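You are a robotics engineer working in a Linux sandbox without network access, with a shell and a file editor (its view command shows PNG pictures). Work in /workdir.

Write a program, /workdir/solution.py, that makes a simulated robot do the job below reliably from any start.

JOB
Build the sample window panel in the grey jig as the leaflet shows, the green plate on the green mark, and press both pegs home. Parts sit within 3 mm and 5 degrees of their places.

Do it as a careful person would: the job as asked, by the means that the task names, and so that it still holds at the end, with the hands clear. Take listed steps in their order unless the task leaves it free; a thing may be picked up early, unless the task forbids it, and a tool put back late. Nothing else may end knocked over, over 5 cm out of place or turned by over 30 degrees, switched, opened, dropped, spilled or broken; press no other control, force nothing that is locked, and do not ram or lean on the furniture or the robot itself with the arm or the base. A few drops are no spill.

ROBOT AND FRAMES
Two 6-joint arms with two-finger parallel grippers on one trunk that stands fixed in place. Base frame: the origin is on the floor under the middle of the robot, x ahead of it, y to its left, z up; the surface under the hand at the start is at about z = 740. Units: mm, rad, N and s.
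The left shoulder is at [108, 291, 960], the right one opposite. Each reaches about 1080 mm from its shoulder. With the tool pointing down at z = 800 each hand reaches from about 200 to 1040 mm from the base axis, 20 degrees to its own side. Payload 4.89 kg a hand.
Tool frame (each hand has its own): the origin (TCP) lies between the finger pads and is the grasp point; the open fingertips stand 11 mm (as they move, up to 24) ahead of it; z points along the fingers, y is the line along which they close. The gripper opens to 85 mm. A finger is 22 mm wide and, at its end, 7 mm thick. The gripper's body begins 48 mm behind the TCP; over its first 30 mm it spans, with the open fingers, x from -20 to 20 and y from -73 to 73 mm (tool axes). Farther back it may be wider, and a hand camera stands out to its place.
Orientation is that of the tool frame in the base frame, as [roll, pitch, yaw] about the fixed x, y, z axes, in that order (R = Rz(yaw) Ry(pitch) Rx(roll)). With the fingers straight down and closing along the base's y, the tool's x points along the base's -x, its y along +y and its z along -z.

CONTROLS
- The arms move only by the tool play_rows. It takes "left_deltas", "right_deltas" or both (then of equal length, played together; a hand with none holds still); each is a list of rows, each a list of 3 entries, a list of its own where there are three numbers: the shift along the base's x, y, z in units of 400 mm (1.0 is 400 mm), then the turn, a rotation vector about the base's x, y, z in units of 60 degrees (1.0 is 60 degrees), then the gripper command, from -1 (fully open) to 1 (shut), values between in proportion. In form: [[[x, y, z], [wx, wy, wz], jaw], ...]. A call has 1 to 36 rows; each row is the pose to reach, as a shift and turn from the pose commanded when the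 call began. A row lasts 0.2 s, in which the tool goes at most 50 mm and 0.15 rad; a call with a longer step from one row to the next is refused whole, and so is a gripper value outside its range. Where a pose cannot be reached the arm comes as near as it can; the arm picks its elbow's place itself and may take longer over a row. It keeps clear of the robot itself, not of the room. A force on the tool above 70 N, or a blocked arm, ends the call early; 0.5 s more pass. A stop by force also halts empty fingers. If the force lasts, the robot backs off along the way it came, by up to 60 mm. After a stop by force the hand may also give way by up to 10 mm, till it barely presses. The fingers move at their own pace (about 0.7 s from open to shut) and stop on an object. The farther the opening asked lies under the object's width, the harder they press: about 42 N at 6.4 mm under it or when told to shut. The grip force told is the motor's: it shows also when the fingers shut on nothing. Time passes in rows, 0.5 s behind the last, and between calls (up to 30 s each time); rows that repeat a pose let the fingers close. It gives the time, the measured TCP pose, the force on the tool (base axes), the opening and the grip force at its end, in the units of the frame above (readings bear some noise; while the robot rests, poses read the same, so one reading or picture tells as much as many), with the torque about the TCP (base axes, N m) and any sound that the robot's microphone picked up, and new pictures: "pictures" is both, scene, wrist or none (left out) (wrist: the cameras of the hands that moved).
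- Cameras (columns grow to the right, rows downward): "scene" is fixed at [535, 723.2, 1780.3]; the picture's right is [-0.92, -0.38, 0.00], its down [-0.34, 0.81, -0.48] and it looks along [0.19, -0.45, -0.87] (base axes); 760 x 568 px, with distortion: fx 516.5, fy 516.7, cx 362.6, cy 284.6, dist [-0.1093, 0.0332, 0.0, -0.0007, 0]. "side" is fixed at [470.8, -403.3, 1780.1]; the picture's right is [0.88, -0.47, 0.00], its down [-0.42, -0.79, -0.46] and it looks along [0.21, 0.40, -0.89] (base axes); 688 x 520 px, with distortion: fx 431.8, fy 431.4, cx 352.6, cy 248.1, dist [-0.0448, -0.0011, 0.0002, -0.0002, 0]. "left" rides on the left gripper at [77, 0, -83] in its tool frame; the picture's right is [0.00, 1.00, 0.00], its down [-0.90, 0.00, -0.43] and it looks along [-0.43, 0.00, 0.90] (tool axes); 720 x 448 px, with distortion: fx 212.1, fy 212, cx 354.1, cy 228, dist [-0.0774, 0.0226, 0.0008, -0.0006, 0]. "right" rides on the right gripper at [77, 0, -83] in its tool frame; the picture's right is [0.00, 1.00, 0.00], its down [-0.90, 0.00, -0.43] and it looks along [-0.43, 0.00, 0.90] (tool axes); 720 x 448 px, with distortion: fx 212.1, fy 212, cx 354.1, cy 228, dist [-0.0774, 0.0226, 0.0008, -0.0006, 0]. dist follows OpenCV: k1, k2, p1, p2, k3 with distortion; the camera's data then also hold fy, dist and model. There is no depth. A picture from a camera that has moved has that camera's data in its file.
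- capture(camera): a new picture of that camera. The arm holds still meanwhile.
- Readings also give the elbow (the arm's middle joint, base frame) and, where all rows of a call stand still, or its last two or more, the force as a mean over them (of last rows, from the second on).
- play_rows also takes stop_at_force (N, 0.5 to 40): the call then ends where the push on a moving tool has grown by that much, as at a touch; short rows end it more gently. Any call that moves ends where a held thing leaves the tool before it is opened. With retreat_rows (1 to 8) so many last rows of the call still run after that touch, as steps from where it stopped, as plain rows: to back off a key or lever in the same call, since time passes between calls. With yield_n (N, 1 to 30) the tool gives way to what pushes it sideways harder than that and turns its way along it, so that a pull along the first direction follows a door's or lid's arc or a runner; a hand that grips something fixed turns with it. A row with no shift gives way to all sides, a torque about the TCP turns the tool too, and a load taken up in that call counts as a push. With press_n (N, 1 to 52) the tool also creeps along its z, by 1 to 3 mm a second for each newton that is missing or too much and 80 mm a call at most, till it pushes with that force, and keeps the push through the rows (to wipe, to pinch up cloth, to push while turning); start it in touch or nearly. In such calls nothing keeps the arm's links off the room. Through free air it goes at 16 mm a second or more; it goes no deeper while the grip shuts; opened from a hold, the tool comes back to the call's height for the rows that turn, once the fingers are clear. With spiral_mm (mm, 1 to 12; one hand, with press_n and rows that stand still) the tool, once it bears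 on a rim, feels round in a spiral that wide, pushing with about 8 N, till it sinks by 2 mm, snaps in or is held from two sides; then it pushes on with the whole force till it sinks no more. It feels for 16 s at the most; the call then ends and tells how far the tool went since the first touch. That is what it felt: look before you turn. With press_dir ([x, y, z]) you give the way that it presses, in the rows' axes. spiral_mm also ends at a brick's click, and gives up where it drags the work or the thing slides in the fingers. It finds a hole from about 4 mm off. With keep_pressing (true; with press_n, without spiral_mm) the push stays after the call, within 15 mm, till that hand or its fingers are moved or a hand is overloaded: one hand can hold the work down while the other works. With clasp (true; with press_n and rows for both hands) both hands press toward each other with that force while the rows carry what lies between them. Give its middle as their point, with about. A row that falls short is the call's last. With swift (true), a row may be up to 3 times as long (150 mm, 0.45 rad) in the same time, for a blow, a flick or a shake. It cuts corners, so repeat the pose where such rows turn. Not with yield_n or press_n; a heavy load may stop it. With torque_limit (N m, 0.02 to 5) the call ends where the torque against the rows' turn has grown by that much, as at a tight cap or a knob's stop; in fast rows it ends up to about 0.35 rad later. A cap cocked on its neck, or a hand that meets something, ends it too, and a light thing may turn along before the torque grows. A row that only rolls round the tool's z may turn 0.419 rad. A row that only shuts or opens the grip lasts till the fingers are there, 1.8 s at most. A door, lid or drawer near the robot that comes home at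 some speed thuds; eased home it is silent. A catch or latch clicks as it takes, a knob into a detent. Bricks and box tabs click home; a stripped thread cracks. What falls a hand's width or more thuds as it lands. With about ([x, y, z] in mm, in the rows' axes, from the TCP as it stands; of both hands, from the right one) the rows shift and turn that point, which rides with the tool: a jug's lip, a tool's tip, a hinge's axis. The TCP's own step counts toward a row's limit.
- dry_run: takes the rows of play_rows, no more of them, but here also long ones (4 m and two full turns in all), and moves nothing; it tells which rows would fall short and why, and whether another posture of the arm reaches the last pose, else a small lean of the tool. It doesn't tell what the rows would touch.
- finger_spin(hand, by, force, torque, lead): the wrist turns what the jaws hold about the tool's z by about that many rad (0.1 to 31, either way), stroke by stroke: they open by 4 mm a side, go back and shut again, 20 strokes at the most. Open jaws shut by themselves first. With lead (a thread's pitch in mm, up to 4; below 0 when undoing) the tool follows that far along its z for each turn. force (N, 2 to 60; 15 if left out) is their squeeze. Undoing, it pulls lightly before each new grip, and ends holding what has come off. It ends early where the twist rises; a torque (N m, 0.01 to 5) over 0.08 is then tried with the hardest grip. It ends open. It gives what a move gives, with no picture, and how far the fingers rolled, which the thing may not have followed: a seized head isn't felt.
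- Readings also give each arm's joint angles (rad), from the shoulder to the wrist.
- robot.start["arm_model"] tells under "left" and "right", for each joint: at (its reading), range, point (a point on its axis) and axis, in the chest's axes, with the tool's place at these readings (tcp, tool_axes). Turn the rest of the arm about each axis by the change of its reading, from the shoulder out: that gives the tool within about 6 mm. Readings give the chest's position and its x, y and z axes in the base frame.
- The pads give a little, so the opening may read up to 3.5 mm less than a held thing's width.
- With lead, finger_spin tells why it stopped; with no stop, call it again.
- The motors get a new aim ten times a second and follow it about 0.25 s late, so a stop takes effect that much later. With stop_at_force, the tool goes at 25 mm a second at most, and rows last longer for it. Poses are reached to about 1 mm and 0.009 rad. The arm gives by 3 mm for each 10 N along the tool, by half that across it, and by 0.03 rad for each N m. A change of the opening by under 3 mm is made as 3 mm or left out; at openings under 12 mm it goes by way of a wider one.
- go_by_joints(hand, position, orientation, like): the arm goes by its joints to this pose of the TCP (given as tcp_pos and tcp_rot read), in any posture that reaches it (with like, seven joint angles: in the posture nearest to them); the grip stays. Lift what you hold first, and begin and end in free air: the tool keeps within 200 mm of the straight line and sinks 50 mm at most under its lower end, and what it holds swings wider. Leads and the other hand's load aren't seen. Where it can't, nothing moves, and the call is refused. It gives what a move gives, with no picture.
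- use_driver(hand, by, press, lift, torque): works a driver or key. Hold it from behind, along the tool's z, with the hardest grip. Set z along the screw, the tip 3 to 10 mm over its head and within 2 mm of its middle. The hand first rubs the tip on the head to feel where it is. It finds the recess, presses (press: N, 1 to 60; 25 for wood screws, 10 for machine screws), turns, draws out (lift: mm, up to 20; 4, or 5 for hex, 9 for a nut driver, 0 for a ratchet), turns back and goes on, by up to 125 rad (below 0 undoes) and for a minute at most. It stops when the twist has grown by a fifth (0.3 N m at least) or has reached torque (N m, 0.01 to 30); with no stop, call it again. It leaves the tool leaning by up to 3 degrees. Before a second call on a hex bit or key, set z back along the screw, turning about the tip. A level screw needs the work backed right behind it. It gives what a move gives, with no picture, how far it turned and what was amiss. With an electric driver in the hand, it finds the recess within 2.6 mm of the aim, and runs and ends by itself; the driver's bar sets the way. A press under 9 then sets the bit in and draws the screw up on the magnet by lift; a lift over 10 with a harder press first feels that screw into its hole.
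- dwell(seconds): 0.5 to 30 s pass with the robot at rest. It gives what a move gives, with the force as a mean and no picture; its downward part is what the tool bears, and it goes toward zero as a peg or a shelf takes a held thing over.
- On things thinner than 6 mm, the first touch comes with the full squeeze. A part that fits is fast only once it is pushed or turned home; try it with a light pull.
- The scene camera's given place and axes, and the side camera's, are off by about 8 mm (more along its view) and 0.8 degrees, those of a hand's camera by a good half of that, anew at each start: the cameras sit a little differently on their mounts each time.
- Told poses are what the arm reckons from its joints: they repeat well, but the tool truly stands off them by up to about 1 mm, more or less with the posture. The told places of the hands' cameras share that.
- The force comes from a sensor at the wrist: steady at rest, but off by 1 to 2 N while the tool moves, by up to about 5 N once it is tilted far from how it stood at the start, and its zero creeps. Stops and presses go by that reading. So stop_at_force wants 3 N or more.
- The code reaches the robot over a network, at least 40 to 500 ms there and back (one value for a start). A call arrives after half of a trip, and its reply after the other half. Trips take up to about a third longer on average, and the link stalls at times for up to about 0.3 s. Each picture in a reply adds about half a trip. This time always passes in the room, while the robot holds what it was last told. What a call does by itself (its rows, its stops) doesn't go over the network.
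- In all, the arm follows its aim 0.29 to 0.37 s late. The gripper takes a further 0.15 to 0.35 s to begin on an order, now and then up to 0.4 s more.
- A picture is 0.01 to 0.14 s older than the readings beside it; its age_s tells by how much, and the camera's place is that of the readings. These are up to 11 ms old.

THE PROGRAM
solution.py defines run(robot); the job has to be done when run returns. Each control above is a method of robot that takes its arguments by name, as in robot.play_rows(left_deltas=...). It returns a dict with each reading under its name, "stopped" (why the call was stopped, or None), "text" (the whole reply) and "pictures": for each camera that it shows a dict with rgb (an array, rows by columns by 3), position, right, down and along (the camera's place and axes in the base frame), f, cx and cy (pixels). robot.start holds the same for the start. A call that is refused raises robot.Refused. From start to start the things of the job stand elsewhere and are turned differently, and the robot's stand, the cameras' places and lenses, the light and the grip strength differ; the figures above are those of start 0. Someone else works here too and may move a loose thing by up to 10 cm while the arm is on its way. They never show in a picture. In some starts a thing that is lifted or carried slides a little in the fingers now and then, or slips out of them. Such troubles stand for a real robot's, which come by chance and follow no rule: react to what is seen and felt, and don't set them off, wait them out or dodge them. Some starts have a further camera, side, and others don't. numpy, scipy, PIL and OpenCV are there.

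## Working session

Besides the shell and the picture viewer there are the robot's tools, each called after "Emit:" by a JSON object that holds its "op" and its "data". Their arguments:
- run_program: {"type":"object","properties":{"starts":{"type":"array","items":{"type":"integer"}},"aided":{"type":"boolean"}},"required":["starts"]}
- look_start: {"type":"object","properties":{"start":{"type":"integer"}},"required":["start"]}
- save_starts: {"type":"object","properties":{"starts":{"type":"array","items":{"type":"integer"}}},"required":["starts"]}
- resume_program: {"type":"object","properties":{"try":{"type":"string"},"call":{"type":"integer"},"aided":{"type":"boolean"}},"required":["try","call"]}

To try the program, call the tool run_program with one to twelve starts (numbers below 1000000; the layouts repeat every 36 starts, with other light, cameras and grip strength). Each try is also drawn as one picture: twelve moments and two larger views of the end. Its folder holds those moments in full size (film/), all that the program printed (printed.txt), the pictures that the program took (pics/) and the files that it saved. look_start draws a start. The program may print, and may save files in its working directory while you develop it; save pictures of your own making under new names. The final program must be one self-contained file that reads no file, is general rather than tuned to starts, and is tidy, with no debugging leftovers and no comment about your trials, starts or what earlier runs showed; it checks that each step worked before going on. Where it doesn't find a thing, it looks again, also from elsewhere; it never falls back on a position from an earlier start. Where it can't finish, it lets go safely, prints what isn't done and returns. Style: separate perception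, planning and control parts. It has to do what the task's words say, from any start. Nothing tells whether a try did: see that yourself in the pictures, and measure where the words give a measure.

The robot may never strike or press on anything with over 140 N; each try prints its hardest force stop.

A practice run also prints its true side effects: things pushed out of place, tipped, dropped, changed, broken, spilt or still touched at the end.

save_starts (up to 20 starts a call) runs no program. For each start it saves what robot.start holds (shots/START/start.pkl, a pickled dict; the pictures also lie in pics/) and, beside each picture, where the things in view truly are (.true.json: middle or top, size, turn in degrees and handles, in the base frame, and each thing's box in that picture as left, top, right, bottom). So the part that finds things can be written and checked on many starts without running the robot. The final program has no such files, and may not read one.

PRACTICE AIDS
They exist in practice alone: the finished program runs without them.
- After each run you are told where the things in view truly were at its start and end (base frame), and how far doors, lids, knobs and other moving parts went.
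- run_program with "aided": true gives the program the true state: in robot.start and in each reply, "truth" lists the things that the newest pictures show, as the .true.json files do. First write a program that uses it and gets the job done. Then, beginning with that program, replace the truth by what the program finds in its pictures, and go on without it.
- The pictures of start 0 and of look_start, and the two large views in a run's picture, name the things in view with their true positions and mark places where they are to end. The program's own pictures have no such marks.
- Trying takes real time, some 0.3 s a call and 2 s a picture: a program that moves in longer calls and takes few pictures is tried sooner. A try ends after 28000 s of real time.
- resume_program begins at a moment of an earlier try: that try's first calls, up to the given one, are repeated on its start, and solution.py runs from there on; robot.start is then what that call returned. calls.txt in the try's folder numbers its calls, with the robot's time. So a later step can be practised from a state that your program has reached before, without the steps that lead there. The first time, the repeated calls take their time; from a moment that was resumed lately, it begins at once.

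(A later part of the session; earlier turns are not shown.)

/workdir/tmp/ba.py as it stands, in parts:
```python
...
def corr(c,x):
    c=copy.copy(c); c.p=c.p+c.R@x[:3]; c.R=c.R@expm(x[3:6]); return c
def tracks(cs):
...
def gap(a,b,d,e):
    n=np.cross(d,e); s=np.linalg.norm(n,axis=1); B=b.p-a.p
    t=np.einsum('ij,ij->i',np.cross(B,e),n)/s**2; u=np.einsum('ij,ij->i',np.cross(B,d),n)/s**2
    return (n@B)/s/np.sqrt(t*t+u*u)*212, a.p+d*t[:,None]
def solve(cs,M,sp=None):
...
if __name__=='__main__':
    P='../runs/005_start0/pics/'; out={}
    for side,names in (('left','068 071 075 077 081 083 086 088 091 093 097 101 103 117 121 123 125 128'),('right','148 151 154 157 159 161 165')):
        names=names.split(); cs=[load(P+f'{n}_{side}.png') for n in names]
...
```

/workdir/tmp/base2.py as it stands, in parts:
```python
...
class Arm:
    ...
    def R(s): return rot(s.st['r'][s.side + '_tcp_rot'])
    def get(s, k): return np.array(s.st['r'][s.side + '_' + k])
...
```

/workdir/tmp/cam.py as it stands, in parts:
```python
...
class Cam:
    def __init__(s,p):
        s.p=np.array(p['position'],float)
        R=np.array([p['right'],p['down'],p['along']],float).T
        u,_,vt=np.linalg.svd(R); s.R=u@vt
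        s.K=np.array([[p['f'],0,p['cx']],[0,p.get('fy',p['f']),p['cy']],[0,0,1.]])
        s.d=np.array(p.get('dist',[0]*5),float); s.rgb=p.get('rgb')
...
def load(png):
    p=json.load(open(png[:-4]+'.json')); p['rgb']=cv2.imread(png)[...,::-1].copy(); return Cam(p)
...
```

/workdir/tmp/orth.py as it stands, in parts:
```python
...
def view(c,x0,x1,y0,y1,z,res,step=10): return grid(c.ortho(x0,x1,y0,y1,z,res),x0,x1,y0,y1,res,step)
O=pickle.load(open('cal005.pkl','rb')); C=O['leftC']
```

View /workdir/tmp/a.png

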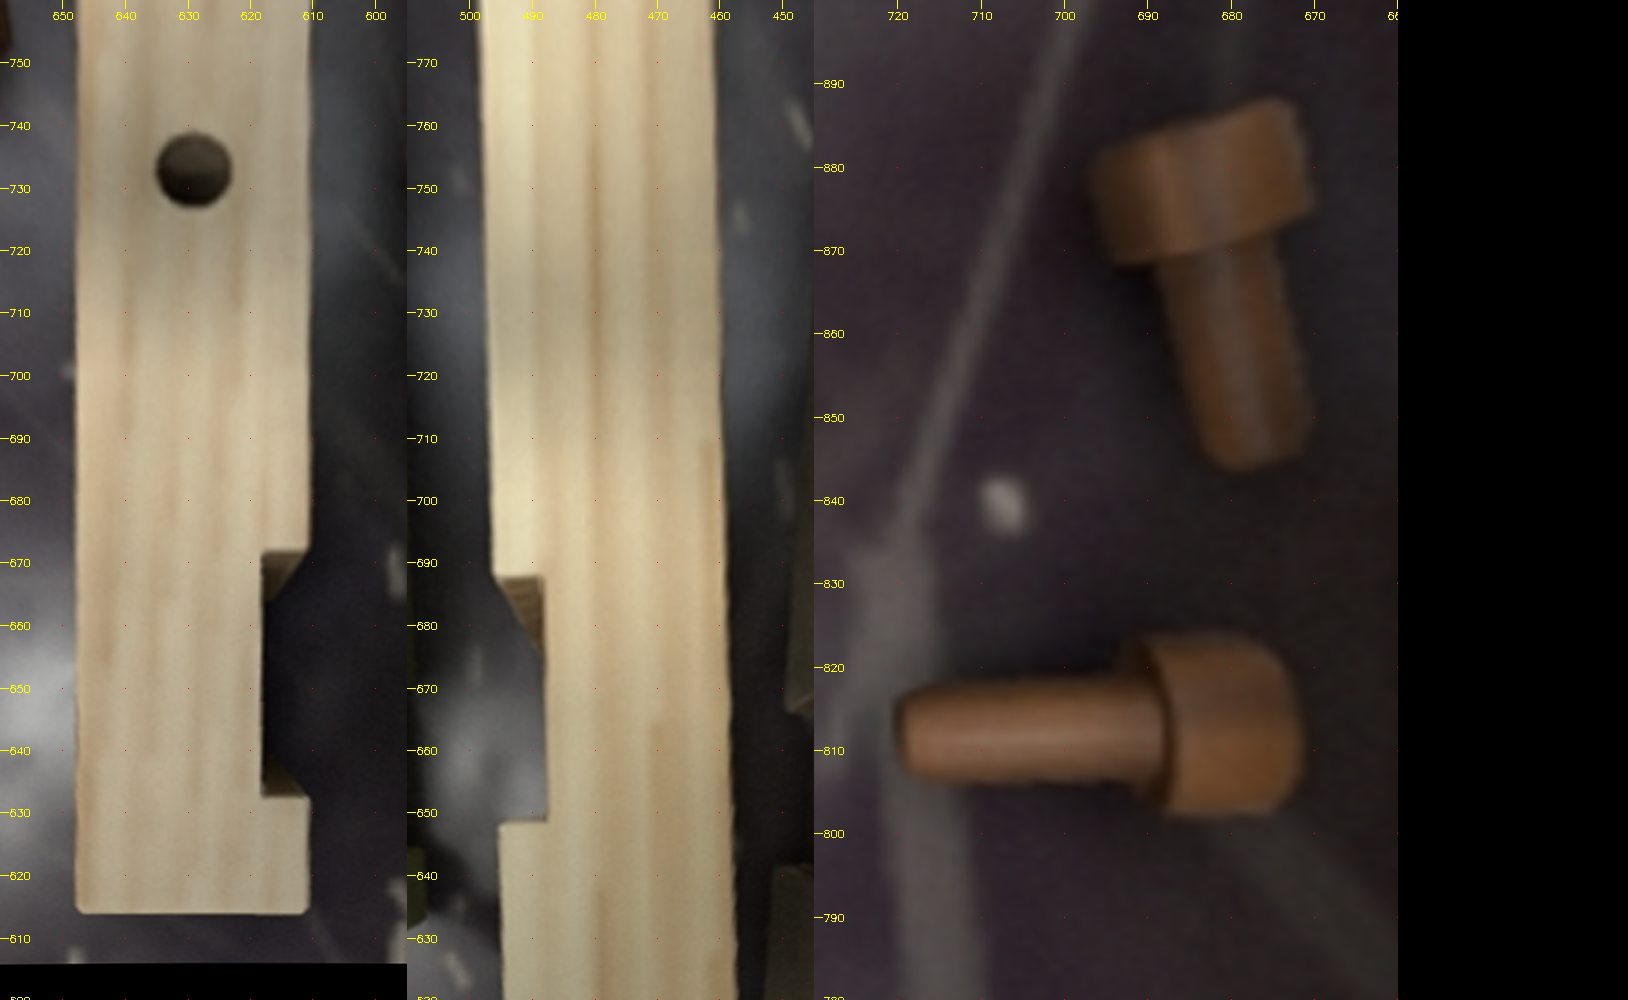

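```bash
cd /workdir; cat > src/a_geometry.py <<'E'
"""Builds the sample window panel in its jig: plates, studs, trimmers, insulation, board and pegs.

Parts of this file: geometry and models, perception, planning, control, and the job itself.
Lengths are in mm, angles in rad, poses are 4 x 4 matrices in the base frame unless said otherwise.
"""
import cv2
import numpy as np
from scipy.spatial.transform import Rotation

# ======================================================================================
# Geometry
# ======================================================================================

X, Y, Z = np.eye(3)
DOWN = np.diag([-1.0, 1.0, -1.0])  # the tool pointing down, its camera toward the robot
rad = np.radians
norm = np.linalg.norm


def expm(vector):
    return Rotation.from_rotvec(vector).as_matrix()


def logm(matrix):
    return Rotation.from_matrix(matrix[:3, :3]).as_rotvec()


def pose(position=(0, 0, 0), rotation=np.eye(3)):
    out = np.eye(4)
    out[:3, :3], out[:3, 3] = rotation, position
    return out


def flat_pose(x, y, z, yaw=0.0):
    return pose((x, y, z), expm(Z * yaw))


def inv(T):
    return pose(-T[:3, 3] @ T[:3, :3], T[:3, :3].T)


def apply(T, points):
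    return np.asarray(points, float) @ T[:3, :3].T + T[:3, 3]


def shifted(T, offset):
    return pose(T[:3, 3] + offset, T[:3, :3])


def nudged(T, step):
    """T shifted by step[:3] and turned about its own origin by the rotation vector step[3:]."""
    return pose(T[:3, 3] + step[:3], expm(step[3:]) @ T[:3, :3])


def difference(T, reference):
    """The step that nudges reference onto T."""
    return np.r_[T[:3, 3] - reference[:3, 3], logm(T[:3, :3] @ reference[:3, :3].T)]


def yaw_of(T):
    return np.arctan2(T[1, 0], T[0, 0])


def wrap(angle):
    return (angle + np.pi) % (2 * np.pi) - np.pi


def unit(vector):
    return vector / np.maximum(norm(vector, axis=-1, keepdims=True), 1e-9)


def turn_between(a, b):
    """The shortest rotation vector that takes direction a to direction b."""
    axis = np.cross(a, b)
    return unit(axis) * np.arctan2(norm(axis), a @ b)


def box(x, y, z):
    """An axis-aligned box from three (low, high) ranges, as its two extreme corners."""
    return np.sort(np.array([x, y, z], float), axis=1).T


def box_distance(boxes, points):
    """Signed distance of each point to the nearest of the boxes."""
    gaps = np.maximum(boxes[:, None, 0] - points, points - boxes[:, None, 1])
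    return (norm(np.maximum(gaps, 0), axis=2) + np.minimum(gaps.max(2), 0)).min(0)


def sight_blocked(boxes, eye, points):
    """Which of the points are hidden from the eye by one of the boxes."""
    rays = points - eye
    scale = 1 / np.where(np.abs(rays) < 1e-9, 1e-9, rays)
    hidden = np.zeros(len(points), bool)
    for low, high in boxes:
        a, b = (low - eye) * scale, (high - eye) * scale
        enter, leave = np.minimum(a, b).max(1), np.maximum(a, b).min(1)
        hidden |= (enter < leave) & (enter < 1) & (leave > 0)
    return hidden


E
cat > src/b_models.py <<'E'
# ======================================================================================
# Models of the things (each in its own frame: origin in the middle, x along it, z up)
# ======================================================================================

TIMBER_WIDTH, TIMBER_HEIGHT = 38.0, 63.0
NOTCH_WIDTH, NOTCH_DEPTH = 39.2, 8.0
PLATE_AT, STUD_AT, TRIMMER_AT, BAY_AT = 161.0, 81.0, 74.0, 117.5  # from the panel's middle
JIG_THICKNESS, BOARD_THICKNESS = 18.0, 9.0
PEG_LENGTH, PEG_HEAD_LENGTH, PEG_HEAD_RADIUS, PEG_SHANK_RADIUS = 41.0, 12.0, 10.5, 6.0


class Shape:
    """The visible edges of a thing, as closely spaced samples, and its bulk, as boxes."""

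    def __init__(self, size, boxes):
        self.size = np.array(size, float)
        self.boxes = np.array(boxes, float).reshape(-1, 2, 3)
        self.samples = np.zeros((0, 4, 3))  # point, tangent, normals of the two faces that meet
        self.tags = np.zeros(0, "U8")

    def add_edge(self, a, b, face, other_face, tag, spacing=4.0, margin=1.5):
        a, b = np.array(a, float), np.array(b, float)
        length, tangent = norm(b - a), unit(b - a)
        count = max(2, int(length / spacing))
        for s in np.linspace(margin, length - margin, count):
            self._add([a + tangent * s, tangent, face, other_face], tag)

    def add_outline(self, corners, z, face, tag, walls=True, **options):
        """A closed outline at height z, with the material on its left."""
        for a, b in zip(corners, np.roll(corners, -1, axis=0)):
            wall = np.cross(unit(np.r_[np.subtract(b, a), 0]), Z) if walls else face
            self.add_edge([*a, z], [*b, z], face, wall, tag, **options)

    def add_hole(self, x, y, z, radius):
        for angle in np.linspace(0, 2 * np.pi, 16, endpoint=False):
            out = np.array([np.cos(angle), np.sin(angle), 0])
            self._add([np.array([x, y, z]) + radius * out, np.cross(out, Z), Z, -out], "hole")

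    def _add(self, sample, tag):
        self.samples = np.concatenate([self.samples, [sample]])
        self.tags = np.append(self.tags, tag)

    def edges_from(self, eye):
        """Points, tangents and tags of the edges that face an eye (given in the shape's frame)."""
        points, tangents, face, other_face = self.samples.transpose(1, 0, 2)
        sight = unit(eye - points)
        first, second = (face * sight).sum(1), (other_face * sight).sum(1)
        shown = np.maximum(first, second) > 0.08
        return points[shown], tangents[shown], self.tags[shown]


def rectangle(x, y):
    return np.array([(x[0], y[0]), (x[1], y[0]), (x[1], y[1]), (x[0], y[1])], float)


def beam_shape(length, width, height, notch_at=None):
    """A beam; with notch_at it has two notches in its +y face, that far from its middle."""
    x, y, z = length / 2, width / 2, height / 2
    floor = y - NOTCH_DEPTH
    outline, boxes = [(-x, -y), (x, -y), (x, y)], [box((-x, x), (-y, y), (-z, z))]
    if notch_at:
        inner, outer = notch_at - NOTCH_WIDTH / 2, notch_at + NOTCH_WIDTH / 2
        outline += [(outer, y), (outer, floor), (inner, floor), (inner, y),
                    (-inner, y), (-inner, floor), (-outer, floor), (-outer, y)]
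        boxes = [box((-x, x), (-y, floor), (-z, z))]
        boxes += [box(span, (-y, y), (-z, z)) for span in ((-x, -outer), (-inner, inner), (outer, x))]
    outline = np.array(outline + [(-x, y)])
    shape = Shape((length, width, height), boxes)
    shape.add_outline(outline, z, Z, "top")
    shape.add_outline(outline, -z, -Z, "bottom", spacing=6.0)
    for before, corner, after in zip(np.roll(outline, 1, 0), outline, np.roll(outline, -1, 0)):
        a, b = unit(np.r_[corner - before, 0]), unit(np.r_[after - corner, 0])
        if np.cross(a, b)[2] > 0:
            shape.add_edge([*corner, -z], [*corner, z], np.cross(a, Z), np.cross(b, Z), "upright",
                           spacing=6.0, margin=4.0)
    return shape


def plate_shape():
    shape = beam_shape(240.0, TIMBER_WIDTH, TIMBER_HEIGHT, STUD_AT)
    shape.add_hole(0, 0, TIMBER_HEIGHT / 2, 6.1)
    return shape


def board_shape():
    x, y, z, window_x, window_y = 180.0, 100.0, BOARD_THICKNESS / 2, 55.0, 61.0
    boxes = [box((s * window_x, s * x), (-y, y), (-z, z)) for s in (-1, 1)]
    boxes += [box((-x, x), (s * window_y, s * y), (-z, z)) for s in (-1, 1)]
    shape = Shape((2 * x, 2 * y, 2 * z), boxes)
    shape.add_outline(rectangle((-x, x), (-y, y)), z, Z, "top", spacing=6.0)
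    shape.add_outline(rectangle((-window_x, window_x), (-window_y, window_y))[::-1], z, Z, "top")
    for s in (-1, 1):
        shape.add_hole(s * PLATE_AT, 0, z, 7.0)
    return shape


def jig_shape():
    """The jig; its origin is on its floor, and its +y end bears the green mark."""
    boxes = [box((-139, 139), (-199, 199), (-JIG_THICKNESS, 0))]
    for sx in (-1, 1):
        for sy in (-1, 1):
            boxes += [box((sx * 120.5, sx * 136), (sy * 127, sy * 196), (0, 24)),
                      box((sx * 87, sx * 136), (sy * 180.5, sy * 196), (0, 24)),
                      box((sx * 103, sx * 136), (sy * 127, sy * 141.5), (0, 24))]
    shape = Shape((278, 398, 0), boxes)
    for s in (-1, 1):
        shape.add_edge((s * 139, -120, 0), (s * 139, 120, 0), Z, Z, "rim", spacing=6.0)
        shape.add_outline(rectangle((-134.5, -115.5), (s * 60 - 25, s * 60 + 25)), 0, Z, "label", walls=False)
        shape.add_outline(rectangle((-100, 100), (s * PLATE_AT - 19, s * PLATE_AT + 19)), 0, Z, "mark", walls=False)
    return shape


def finger_tip(opening):
    """How far the fingertips stand ahead of the TCP."""
    return np.sqrt(57.5 ** 2 - (opening / 2 - 5.5) ** 2) - 33.0


def gripper_boxes(opening):
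    """The bulk of the fingers, their links and the palm, in the tool frame."""
    tip, y = finger_tip(opening), opening / 2
    boxes = [box((-32, 32), (-42, 42), (-140, -72)), box((-20, 20), (-45, 45), (-80, -62))]
    for s in (-1, 1):
        boxes += [box((-11, 11), (s * y, s * (y + 8)), (tip - 38, tip)),
                  box((-8, 8), (s * y, s * (y + 13)), (tip - 38, tip - 17)),
                  box((-18, 18), (s * y, s * (y + 15)), (tip - 55, tip - 37)),
                  box((-14, 14), (s * y, s * (y + 32)), (-90, tip - 44)),
                  box((-20, 20), (s * (y / 2 + 2), s * (y + 15)), (-90, tip - 50))]
    return np.array(boxes)


PLATE = plate_shape()
STUD = beam_shape(299.0, TIMBER_WIDTH, TIMBER_HEIGHT, TRIMMER_AT)
TRIMMER = beam_shape(139.0, TIMBER_WIDTH, TIMBER_HEIGHT)
BLOCK = beam_shape(122.0, 46.0, 61.0)
BOARD = board_shape()
JIG = jig_shape()


class Body:
    """A shape at a pose."""

    def __init__(self, shape, T):
        self.shape, self.T = shape, T


E
cat > src/c_vision.py <<'E'
# ======================================================================================
# Perception: pictures, and fitting the models' edges to them
# ======================================================================================

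class Mount:
    """How a camera truly sits, relative to the place told for it."""

    def __init__(self):
        self.T = np.eye(4)


class View:
    """A picture with its camera. A hand camera's view also knows the tool's pose and opening."""

    def __init__(self, picture, mount, tool=None, opening=85.0):
        self.image = cv2.GaussianBlur(np.asarray(picture["rgb"], np.float32), (0, 0), 0.6)
        u, _, vt = np.linalg.svd(np.array([picture["right"], picture["down"], picture["along"]], float).T)
        self.told = pose(picture["position"], u @ vt)
        self.focal = np.array([picture["f"], picture.get("fy", picture["f"])], float)
        self.centre = np.array([picture["cx"], picture["cy"]], float)
        self.dist = np.array(picture.get("dist", np.zeros(5)), float)
        self.mount, self.tool, self.opening = mount, tool, opening

    @property
    def T(self):
        return self.told @ self.mount.T

    @property
    def eye(self):
        return self.T[:3, 3]

    def lens(self, local):
        """Pixels of points given in the camera's frame; far off the picture for those behind it."""
        depth = np.maximum(local[..., 2], 1e-3)
        x, y = np.clip(local[..., 0] / depth, -4, 4), np.clip(local[..., 1] / depth, -4, 4)
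        k1, k2, p1, p2, k3 = self.dist
        r2 = x * x + y * y
        gain = 1 + r2 * (k1 + r2 * (k2 + r2 * k3))
        bent = np.stack([x * gain + 2 * p1 * x * y + p2 * (r2 + 2 * x * x),
                         y * gain + 2 * p2 * x * y + p1 * (r2 + 2 * y * y)], -1)
        return bent * self.focal + self.centre

    def project(self, points):
        return self.lens(apply(inv(self.T), points))

    def colours(self, pixels, interpolation=cv2.INTER_LINEAR):
        """Colours at a two-dimensional array of pixels."""
        return cv2.remap(self.image, pixels.astype(np.float32), None, interpolation, borderMode=cv2.BORDER_REPLICATE)

    def clear_of_gripper(self):
        """A mask of the pixels that show the room."""
        mask = np.zeros(self.image.shape[:2], np.uint8)
        mask[3:-3, 3:-3] = 1
        if self.tool is not None:
            steps = np.stack(np.meshgrid(*[np.linspace(0, 1, 3)] * 3), -1).reshape(-1, 3)
            for low, high in gripper_boxes(self.opening) + np.array([[-1.0], [1.0]]):
                pixels = self.project(apply(self.tool, low + steps * (high - low)))
                cv2.fillConvexPoly(mask, cv2.convexHull(np.clip(pixels, -9e3, 9e3).astype(np.int32)), 0)
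        return cv2.erode(mask, np.ones((5, 5), np.uint8))

    def shows(self, pixels):
        """Which pixels lie in the picture and are not covered by the gripper."""
        if getattr(self, "_mask_for", None) is not self.mount.T:
            self._mask, self._mask_for = self.clear_of_gripper(), self.mount.T
        height, width = self._mask.shape
        column = np.clip(np.rint(pixels[..., 0]), 0, width - 1).astype(int)
        row = np.clip(np.rint(pixels[..., 1]), 0, height - 1).astype(int)
        return self._mask[row, column] > 0


def visible_edges(body, view, others=(), tags=None):
    """The edge samples of a body, in its own frame, that this view should show."""
    eye = apply(inv(body.T), view.eye)
    points, tangents, names = body.shape.edges_from(eye)
    world = apply(body.T, points)
    keep = view.shows(view.project(world))
    if tags:
        keep &= np.isin(names, tags)
    lifted = points + unit(eye - points) * 2.0
    keep &= ~sight_blocked(body.shape.boxes + np.array([[0.15], [-0.15]]), eye, lifted)
    for other in others:
        if other is not body and norm(other.T[:3, 3] - body.T[:3, 3]) < 600:
            local = inv(other.T)
            margin = np.array([[-2.0, -2.0, 0.5], [2.0, 2.0, 0.5]]) * (other.shape is not JIG)
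            boxes = other.shape.boxes[other.shape is JIG:] + margin
            keep &= ~sight_blocked(boxes, apply(local, view.eye), apply(local, world))
    return points[keep], tangents[keep], names[keep]


def edge_profiles(view, points, tangents, reach):
    """Pixels and picture normals of edge samples, and the colour contrast along those normals."""
    pixels = view.project(points)
    along = unit(view.project(points + tangents * 0.5) - pixels)
    normals = along[:, ::-1] * [1, -1]
    offsets = np.arange(-reach - 1.5, reach + 1.6, 0.5)
    lines = pixels[:, None] + normals[:, None] * offsets[:, None]
    colours = sum(view.colours(lines + along[:, None] * s, cv2.INTER_CUBIC) for s in (-1, 0, 1)) / 3
    contrast = norm(colours[:, 4:] - colours[:, :-4], axis=2) * view.shows(lines[:, 2:-2])
    return pixels, normals, offsets[2:-2], contrast


def match_edges(body, view, reach, others=(), tags=None):
    """Finds each visible edge sample in the picture, within reach pixels of where it is expected."""
    points, tangents, names = visible_edges(body, view, others, tags)
    if not len(points):
        return None
    pixels, normals, offsets, contrast = edge_profiles(view, apply(body.T, points),
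                                                       tangents @ body.T[:3, :3].T, reach)
    before, middle, after = contrast[:, :-2], contrast[:, 1:-1], contrast[:, 2:]
    peaks = (middle > before) & (middle >= after) & (before > 0) & (after > 0)
    liking = np.sqrt(middle) * peaks * np.exp(-0.5 * (offsets[1:-1] / reach) ** 2)
    best = (np.arange(len(points)), liking.argmax(1))
    a, b, c = before[best], middle[best], after[best]
    offset = offsets[1:-1][best[1]] + 0.25 * (a - c) / np.minimum(a - 2 * b + c, -1e-6)
    weight = np.clip((b - 8) / 32, 0, 1) * peaks[best]
    return dict(view=view, points=points, tangents=tangents, tags=names, normals=normals, weight=weight,
                pixels=pixels + normals * np.where(weight > 0, offset, 0)[:, None])


def edge_errors(body, match):
    """Pixel errors of matched edges, with their slopes by the body's pose and the camera's mount."""
    view = match["view"]
    world = apply(body.T, match["points"])
    local = apply(inv(view.T), world)
    pixels = view.lens(local)
    errors = ((pixels - match["pixels"]) * match["normals"]).sum(1)
    slope = np.stack([((view.lens(local + axis * 0.01) - pixels) * match["normals"]).sum(1) * 100
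                      for axis in np.eye(3)], 1)
    in_base = slope @ view.T[:3, :3].T
    return errors, np.c_[in_base, np.cross(world - body.T[:3, 3], in_base), -slope, -np.cross(local, slope)]


def fit_pose(body, views, doubt, reaches=(6, 3, 2), others=(), tags=None, mount=None):
    """Moves the body till its edges lie on those in the views, and tells what share of them do.

    doubt holds how far its present pose may be off, as three shifts and three turns in the base
    axes. A mount that is given is adjusted along with the pose.
    """
    prior = body.T
    mount_doubt = np.array([5, 5, 10, 0.01, 0.01, 0.01]) if mount else np.full(6, 1e-9)
    stiffness = 1 / np.r_[doubt, mount_doubt] ** 2
    share = 0.0
    for reach in reaches:
        matches = [m for m in (match_edges(body, view, reach, others, tags) for view in views) if m]
        if not matches:
            return 0.0
        weights = np.concatenate([m["weight"] for m in matches])
        for scale in (reach / 2, reach / 3, reach / 4, reach / 4):
            errors, slopes = (np.concatenate(part) for part in zip(*(edge_errors(body, m) for m in matches)))
            trust = weights / (1 + (errors / scale) ** 2) ** 2
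            drift = np.r_[difference(body.T, prior), difference(mount.T, np.eye(4)) if mount else np.zeros(6)]
            step = -np.linalg.solve(slopes.T @ (slopes * trust[:, None]) + np.diag(stiffness),
                                    slopes.T @ (errors * trust) + stiffness * drift)
            body.T = nudged(body.T, step[:6])
            if mount:
                mount.T = mount.T @ pose(step[6:9], expm(step[9:]))
        share = float(np.mean((np.abs(errors) < 1.0) & (weights > 0.15)))
    return share


E
cat > tmp/dev.py <<'E'
import glob,json,pickle,sys,time
for _f in sorted(glob.glob('/workdir/src/[a-y]_*.py')): exec(compile(open(_f).read(),_f,'exec'))
np.set_printoptions(precision=2,suppress=True,linewidth=170)
CAM_IN_TOOL=pose([77,0,-83],np.array([[0,1,0],[-np.cos(0.4451),0,-np.sin(0.4451)],[-np.sin(0.4451),0,np.cos(0.4451)]]).T)
def loadview(png,mount,opening=85.):
    p=json.load(open(png[:-4]+'.json')); p['rgb']=cv2.imread(png)[...,::-1].copy()
    v=View(p,mount,None,opening); v.name=png
    if 'left' in png or 'right' in png: v.tool=v.told@inv(CAM_IN_TOOL)
    return v
def save(f,rgb): cv2.imwrite(f,np.ascontiguousarray(np.clip(rgb,0,255).astype(np.uint8)[...,::-1]))
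def overlay(v,bodies,others=None,s=2,mask=True,reach=2):
    im=np.clip(cv2.resize(v.image,None,fx=s,fy=s,interpolation=cv2.INTER_CUBIC),0,255).astype(np.uint8)
    if mask:
        m=cv2.resize(v.clear_of_gripper(),None,fx=s,fy=s,interpolation=cv2.INTER_NEAREST)
        cv2.drawContours(im,cv2.findContours(m,cv2.RETR_LIST,cv2.CHAIN_APPROX_NONE)[0],-1,(0,90,255),1)
    for b in bodies:
        m=match_edges(b,v,reach,bodies if others is None else others)
        if not m: continue
        e,_=edge_errors(b,m)
        for p,ee,w in zip(v.project(apply(b.T,m['points'])),e,m['weight']):
            cv2.circle(im,tuple(np.rint(((p+.5)*s-.5)*16).astype(int)),18,(0,255,255) if abs(ee)<1 and w>.15 else (255,0,0),-1,cv2.LINE_AA,4)
    return im
def montage(ims,cols,f):
    h=max(i.shape[0] for i in ims); w=max(i.shape[1] for i in ims)
    M=np.zeros((-(-len(ims)//cols)*h,cols*w,3),np.uint8)
    for k,i in enumerate(ims): M[k//cols*h:k//cols*h+i.shape[0],k%cols*w:k%cols*w+i.shape[1]]=np.clip(i,0,255) if i.ndim==3 else np.clip(i,0,255)[...,None]
    save(f,M)
def show(T): return np.r_[T[:3,3],np.degrees(Rotation.from_matrix(T[:3,:3]).as_euler('xyz'))]
def edge_report(b,views,others=(),tags=None):
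    """mean offset in mm (outward +) of each straight edge"""
    D={}
    for v in views:
        m=match_edges(b,v,3,others,tags)
        if not m: continue
        e,J=edge_errors(b,m)
        for p,t,g,ee,w,j in zip(m['points'],m['tangents'],m['tags'],e,m['weight'],J):
            if w<.3 or g in('upright',): continue
            n=np.cross(t,Z); k=j[:3]@(b.T[:3,:3]@n)
            if abs(k)<0.3: continue
            key=(g,round(p[2]),'hole',round(p[0]/50)) if g=='hole' else (g,round(p[2]),'x' if abs(t[1])>.5 else 'y',round(p[0] if abs(t[1])>.5 else p[1],1),round(n.sum()),int(np.sign(p[1])) if g in('mark','label') else 0)
            D.setdefault(key,[]).append(-ee/k)
    for k in sorted(D): print('  ',*[str(a) for a in k],'n',len(D[k]),'out %.2f sd %.2f'%(np.median(D[k]),1.48*np.median(abs(D[k]-np.median(D[k])))))
E
cd tmp; cat > t1.py <<'E'
exec(open('dev.py').read())
P='../runs/005_start0/pics/'
O=pickle.load(open('cal005.pkl','rb')); x=O['left'][:6]
M=Mount(); M.T=pose(x[:3],expm(x[3:]))
V={n:loadview(P+n+'_left.png',M) for n in '068 071 075 077 081 083 086 088 091 093 097 101 103 105 107 110 112 115 117 121 123 125 128'.split()}
vs=[V[n] for n in '068 071 075 077 081 083 086 088 091 093 097'.split()]
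jig=Body(JIG,flat_pose(731.5,160,758)); t=time.time()
print(fit_pose(jig,vs,[5,5,5,.01,.01,.05]),show(jig.T),time.time()-t)
edge_report(jig,vs)
ims=[overlay(V['081'],[jig],s=1)]
for n,w in (('134',60),('137',40),('140',20)): ims.append(overlay(loadview(P+n+'_left.png',M,w),[jig],s=1))
montage(ims,2,'a.png')
E
python3 t1.py
```

```text
0.9380924170616114 [731.27 160.04 757.88  -0.23  -0.08  -0.  ] 0.09984087944030762
   label 0 x -134.5 -1 -1 n 111 out -0.25 sd 0.50
   label 0 x -134.5 -1 1 n 112 out -0.13 sd 0.43
   label 0 x -115.5 1 -1 n 110 out -0.18 sd 0.19
   label 0 x -115.5 1 1 n 118 out -0.36 sd 0.33
   label 0 y -85.0 -1 -1 n 28 out 0.13 sd 0.36
   label 0 y -35.0 1 -1 n 40 out 0.02 sd 0.25
   label 0 y 35.0 -1 1 n 40 out 0.06 sd 0.38
   label 0 y 85.0 1 1 n 34 out 0.25 sd 0.41
   mark 0 x -100.0 -1 -1 n 65 out -0.20 sd 0.13
   mark 0 x -100.0 -1 1 n 74 out -0.05 sd 0.24
   mark 0 x 100.0 1 -1 n 74 out 0.18 sd 0.24
   mark 0 x 100.0 1 1 n 67 out 0.14 sd 0.41
   mark 0 y -180.0 -1 -1 n 391 out -0.17 sd 0.29
   mark 0 y -142.0 1 -1 n 460 out -0.38 sd 0.42
   mark 0 y 142.0 -1 1 n 504 out -0.19 sd 0.31
   mark 0 y 180.0 1 1 n 426 out -0.57 sd 0.43
   rim 0 x -139.0 1 0 n 352 out 0.35 sd 0.53
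   rim 0 x 139.0 1 0 n 330 out -0.16 sd 0.34
```

View /workdir/tmp/a.png

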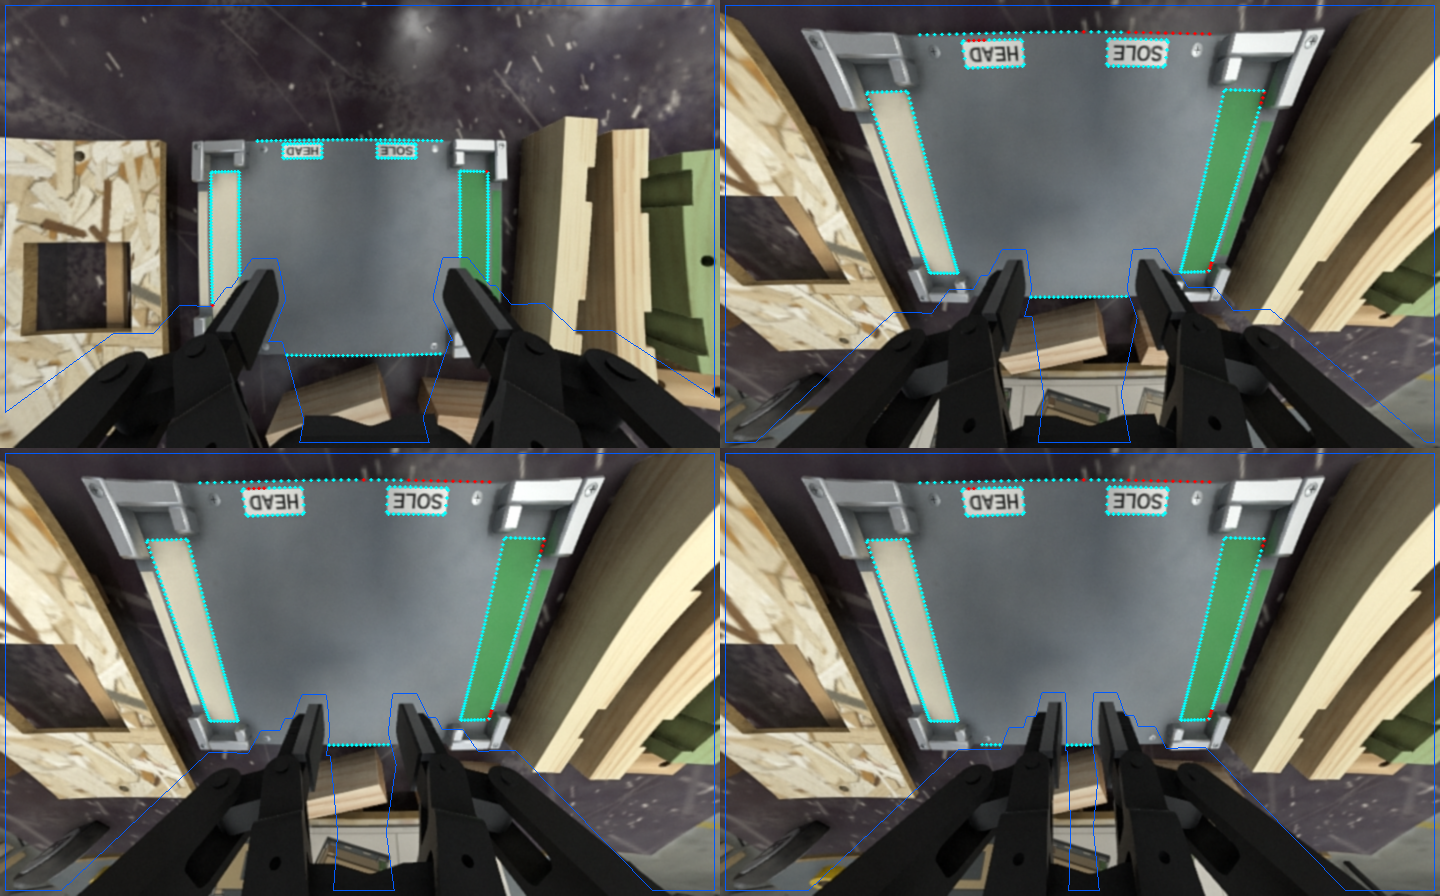

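```bash
cd /workdir/tmp; sed -i 's/box((-20, 20), (-45, 45), (-80, -62))/box((-20, 20), (-45, 45), (-80, -50))/' ../src/b_models.py; cat > t1.py <<'E'
exec(open('dev.py').read())
import ba
P='../runs/005_start0/pics/'
O=pickle.load(open('cal005.pkl','rb')); x=O['left'][:6]
M=Mount(); M.T=pose(x[:3],expm(x[3:]))
V={n:loadview(P+n+'_left.png',M) for n in '068 071 075 077 081 083 086 088 091 093 097 101 103 105 107 110 112 115 117 121 123 125 128'.split()}
cs=[ba.corr(ba.load(v.name),x) for v in V.values()]
MM=ba.tracks(cs); R=[ba.gap(cs[i],cs[j],d@cs[i].R.T,e@cs[j].R.T) for i,j,d,e in MM]
r=np.concatenate([a for a,b in R]); Xs=np.concatenate([b for a,b in R]); Xs=Xs[abs(r)<.3]
for z in (740,758,781,803):
    Q=Xs[abs(Xs[:,2]-z)<2.5]; A=np.c_[np.ones(len(Q)),(Q[:,:2]-[731,160])/1000]; print(z,len(Q),Q.mean(0),Q.std(0),np.linalg.lstsq(A,Q[:,2],rcond=None)[0])
B=[Body(PLATE,flat_pose(740,550,771.5,rad(-177))),Body(PLATE,flat_pose(732,628,771.5,rad(180))),Body(STUD,flat_pose(728,411,771.5,rad(-4))),Body(STUD,flat_pose(743,478,771.5,rad(1)))]
vs=[V[n] for n in '101 103 105 107 110 112 115 117 121 123'.split()]
for b in B:
    s=fit_pose(b,vs,[5,5,5,.01,.01,.05],(5,3,2,2),others=B); print(s,show(b.T))
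    if b in (B[1],B[3]): edge_report(b,vs,B,('top','hole'))
MR=Mount(); VR={n:loadview(P+n+'_right.png',MR) for n in '148 151 154 157 159 161 165'.split()}
jig=Body(JIG,flat_pose(731.5,160,758))
print(fit_pose(jig,[VR[n] for n in '159 161 165'.split()],[5,5,.1,.01,.01,.05],(12,8,5,3,2),mount=MR),show(jig.T),show(MR.T))
bd=Body(BOARD,flat_pose(775,-170,776.5)); vs=[VR[n] for n in '148 151 154 157'.split()]
print(fit_pose(bd,vs,[5,5,5,.01,.01,.05]),show(bd.T)); edge_report(bd,vs)
montage([overlay(V['103'],B,s=1.3),overlay(V['117'],B,s=1.3),overlay(VR['151'],[bd],s=1.3),overlay(VR['161'],[jig],s=1.3)],2,'a.png')
E
python3 t1.py
```

```text
740 616 [705.79 491.31 740.01] [245.68 252.     0.99] [740.28   1.92  -0.67]
758 464 [617.76 158.51 758.39] [47.94 72.85  1.  ] [758.22  -1.49  -2.18]
781 226 [706.38 -92.26 781.19] [ 76.62 101.93   1.09] [780.87   2.21  -1.46]
803 177 [768.76 477.68 802.61] [102.85 169.72   1.01] [802.27   2.5    0.76]
0.8356681034482759 [ 740.83  550.45  770.9    -0.04    0.22 -177.12]
0.8596774193548387 [733.61 628.85 770.94   0.29   0.13 179.91]
   hole 32 hole 0 n 153 out 0.19 sd 0.30
   top 32 x -120.0 -1 0 n 52 out -0.22 sd 0.46
   top 32 x -100.6 1 0 n 13 out 0.17 sd 0.18
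   top 32 x -61.4 -1 0 n 16 out -0.24 sd 0.33
   top 32 x 61.4 1 0 n 18 out -0.01 sd 0.12
   top 32 x 100.6 -1 0 n 16 out -0.10 sd 0.47
   top 32 x 120.0 1 0 n 63 out -0.32 sd 0.39
   top 32 y -19.0 -1 0 n 496 out -0.19 sd 0.26
   top 32 y 11.0 1 0 n 137 out -0.31 sd 0.46
   top 32 y 19.0 1 0 n 328 out -0.36 sd 0.29
0.8008196721311476 [728.81 411.82 770.91   0.04  -0.24  -3.83]
0.7764309764309765 [742.84 478.85 770.94   0.35  -0.23   1.35]
   top 32 x -149.5 -1 0 n 35 out -1.18 sd 0.29
   top 32 x -93.6 1 0 n 16 out -0.40 sd 0.16
   top 32 x -54.4 -1 0 n 19 out -0.09 sd 0.15
   top 32 x 54.4 1 0 n 14 out 1.70 sd 0.18
   top 32 x 93.6 -1 0 n 10 out -1.55 sd 0.24
   top 32 x 149.5 1 0 n 30 out 0.14 sd 0.19
   top 32 y -19.0 -1 0 n 491 out -0.49 sd 0.26
   top 32 y 11.0 1 0 n 123 out -0.13 sd 0.25
   top 32 y 19.0 1 0 n 384 out -0.09 sd 0.16
0.9564336372847011 [728.96 158.47 758.    -0.16   0.17   0.04] [-1.05  1.54 -1.07 -0.3  -0.01  0.07]
0.9586994727592267 [ 774.03 -171.16  776.67    0.12    0.04    0.06]
   hole 4 hole -3 n 64 out 0.72 sd 0.34
   hole 4 hole 3 n 48 out 0.71 sd 0.20
   top 4 x -180.0 -1 0 n 132 out -0.08 sd 0.22
   top 4 x -55.0 1 0 n 120 out -0.67 sd 0.28
   top 4 x 55.0 -1 0 n 90 out -0.40 sd 0.40
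   top 4 x 180.0 1 0 n 99 out -0.18 sd 0.29
   top 4 y -100.0 -1 0 n 185 out -0.01 sd 0.20
   top 4 y -61.0 1 0 n 108 out -0.70 sd 0.36
   top 4 y 61.0 -1 0 n 107 out -0.43 sd 0.34
   top 4 y 100.0 1 0 n 183 out -0.00 sd 0.34
```

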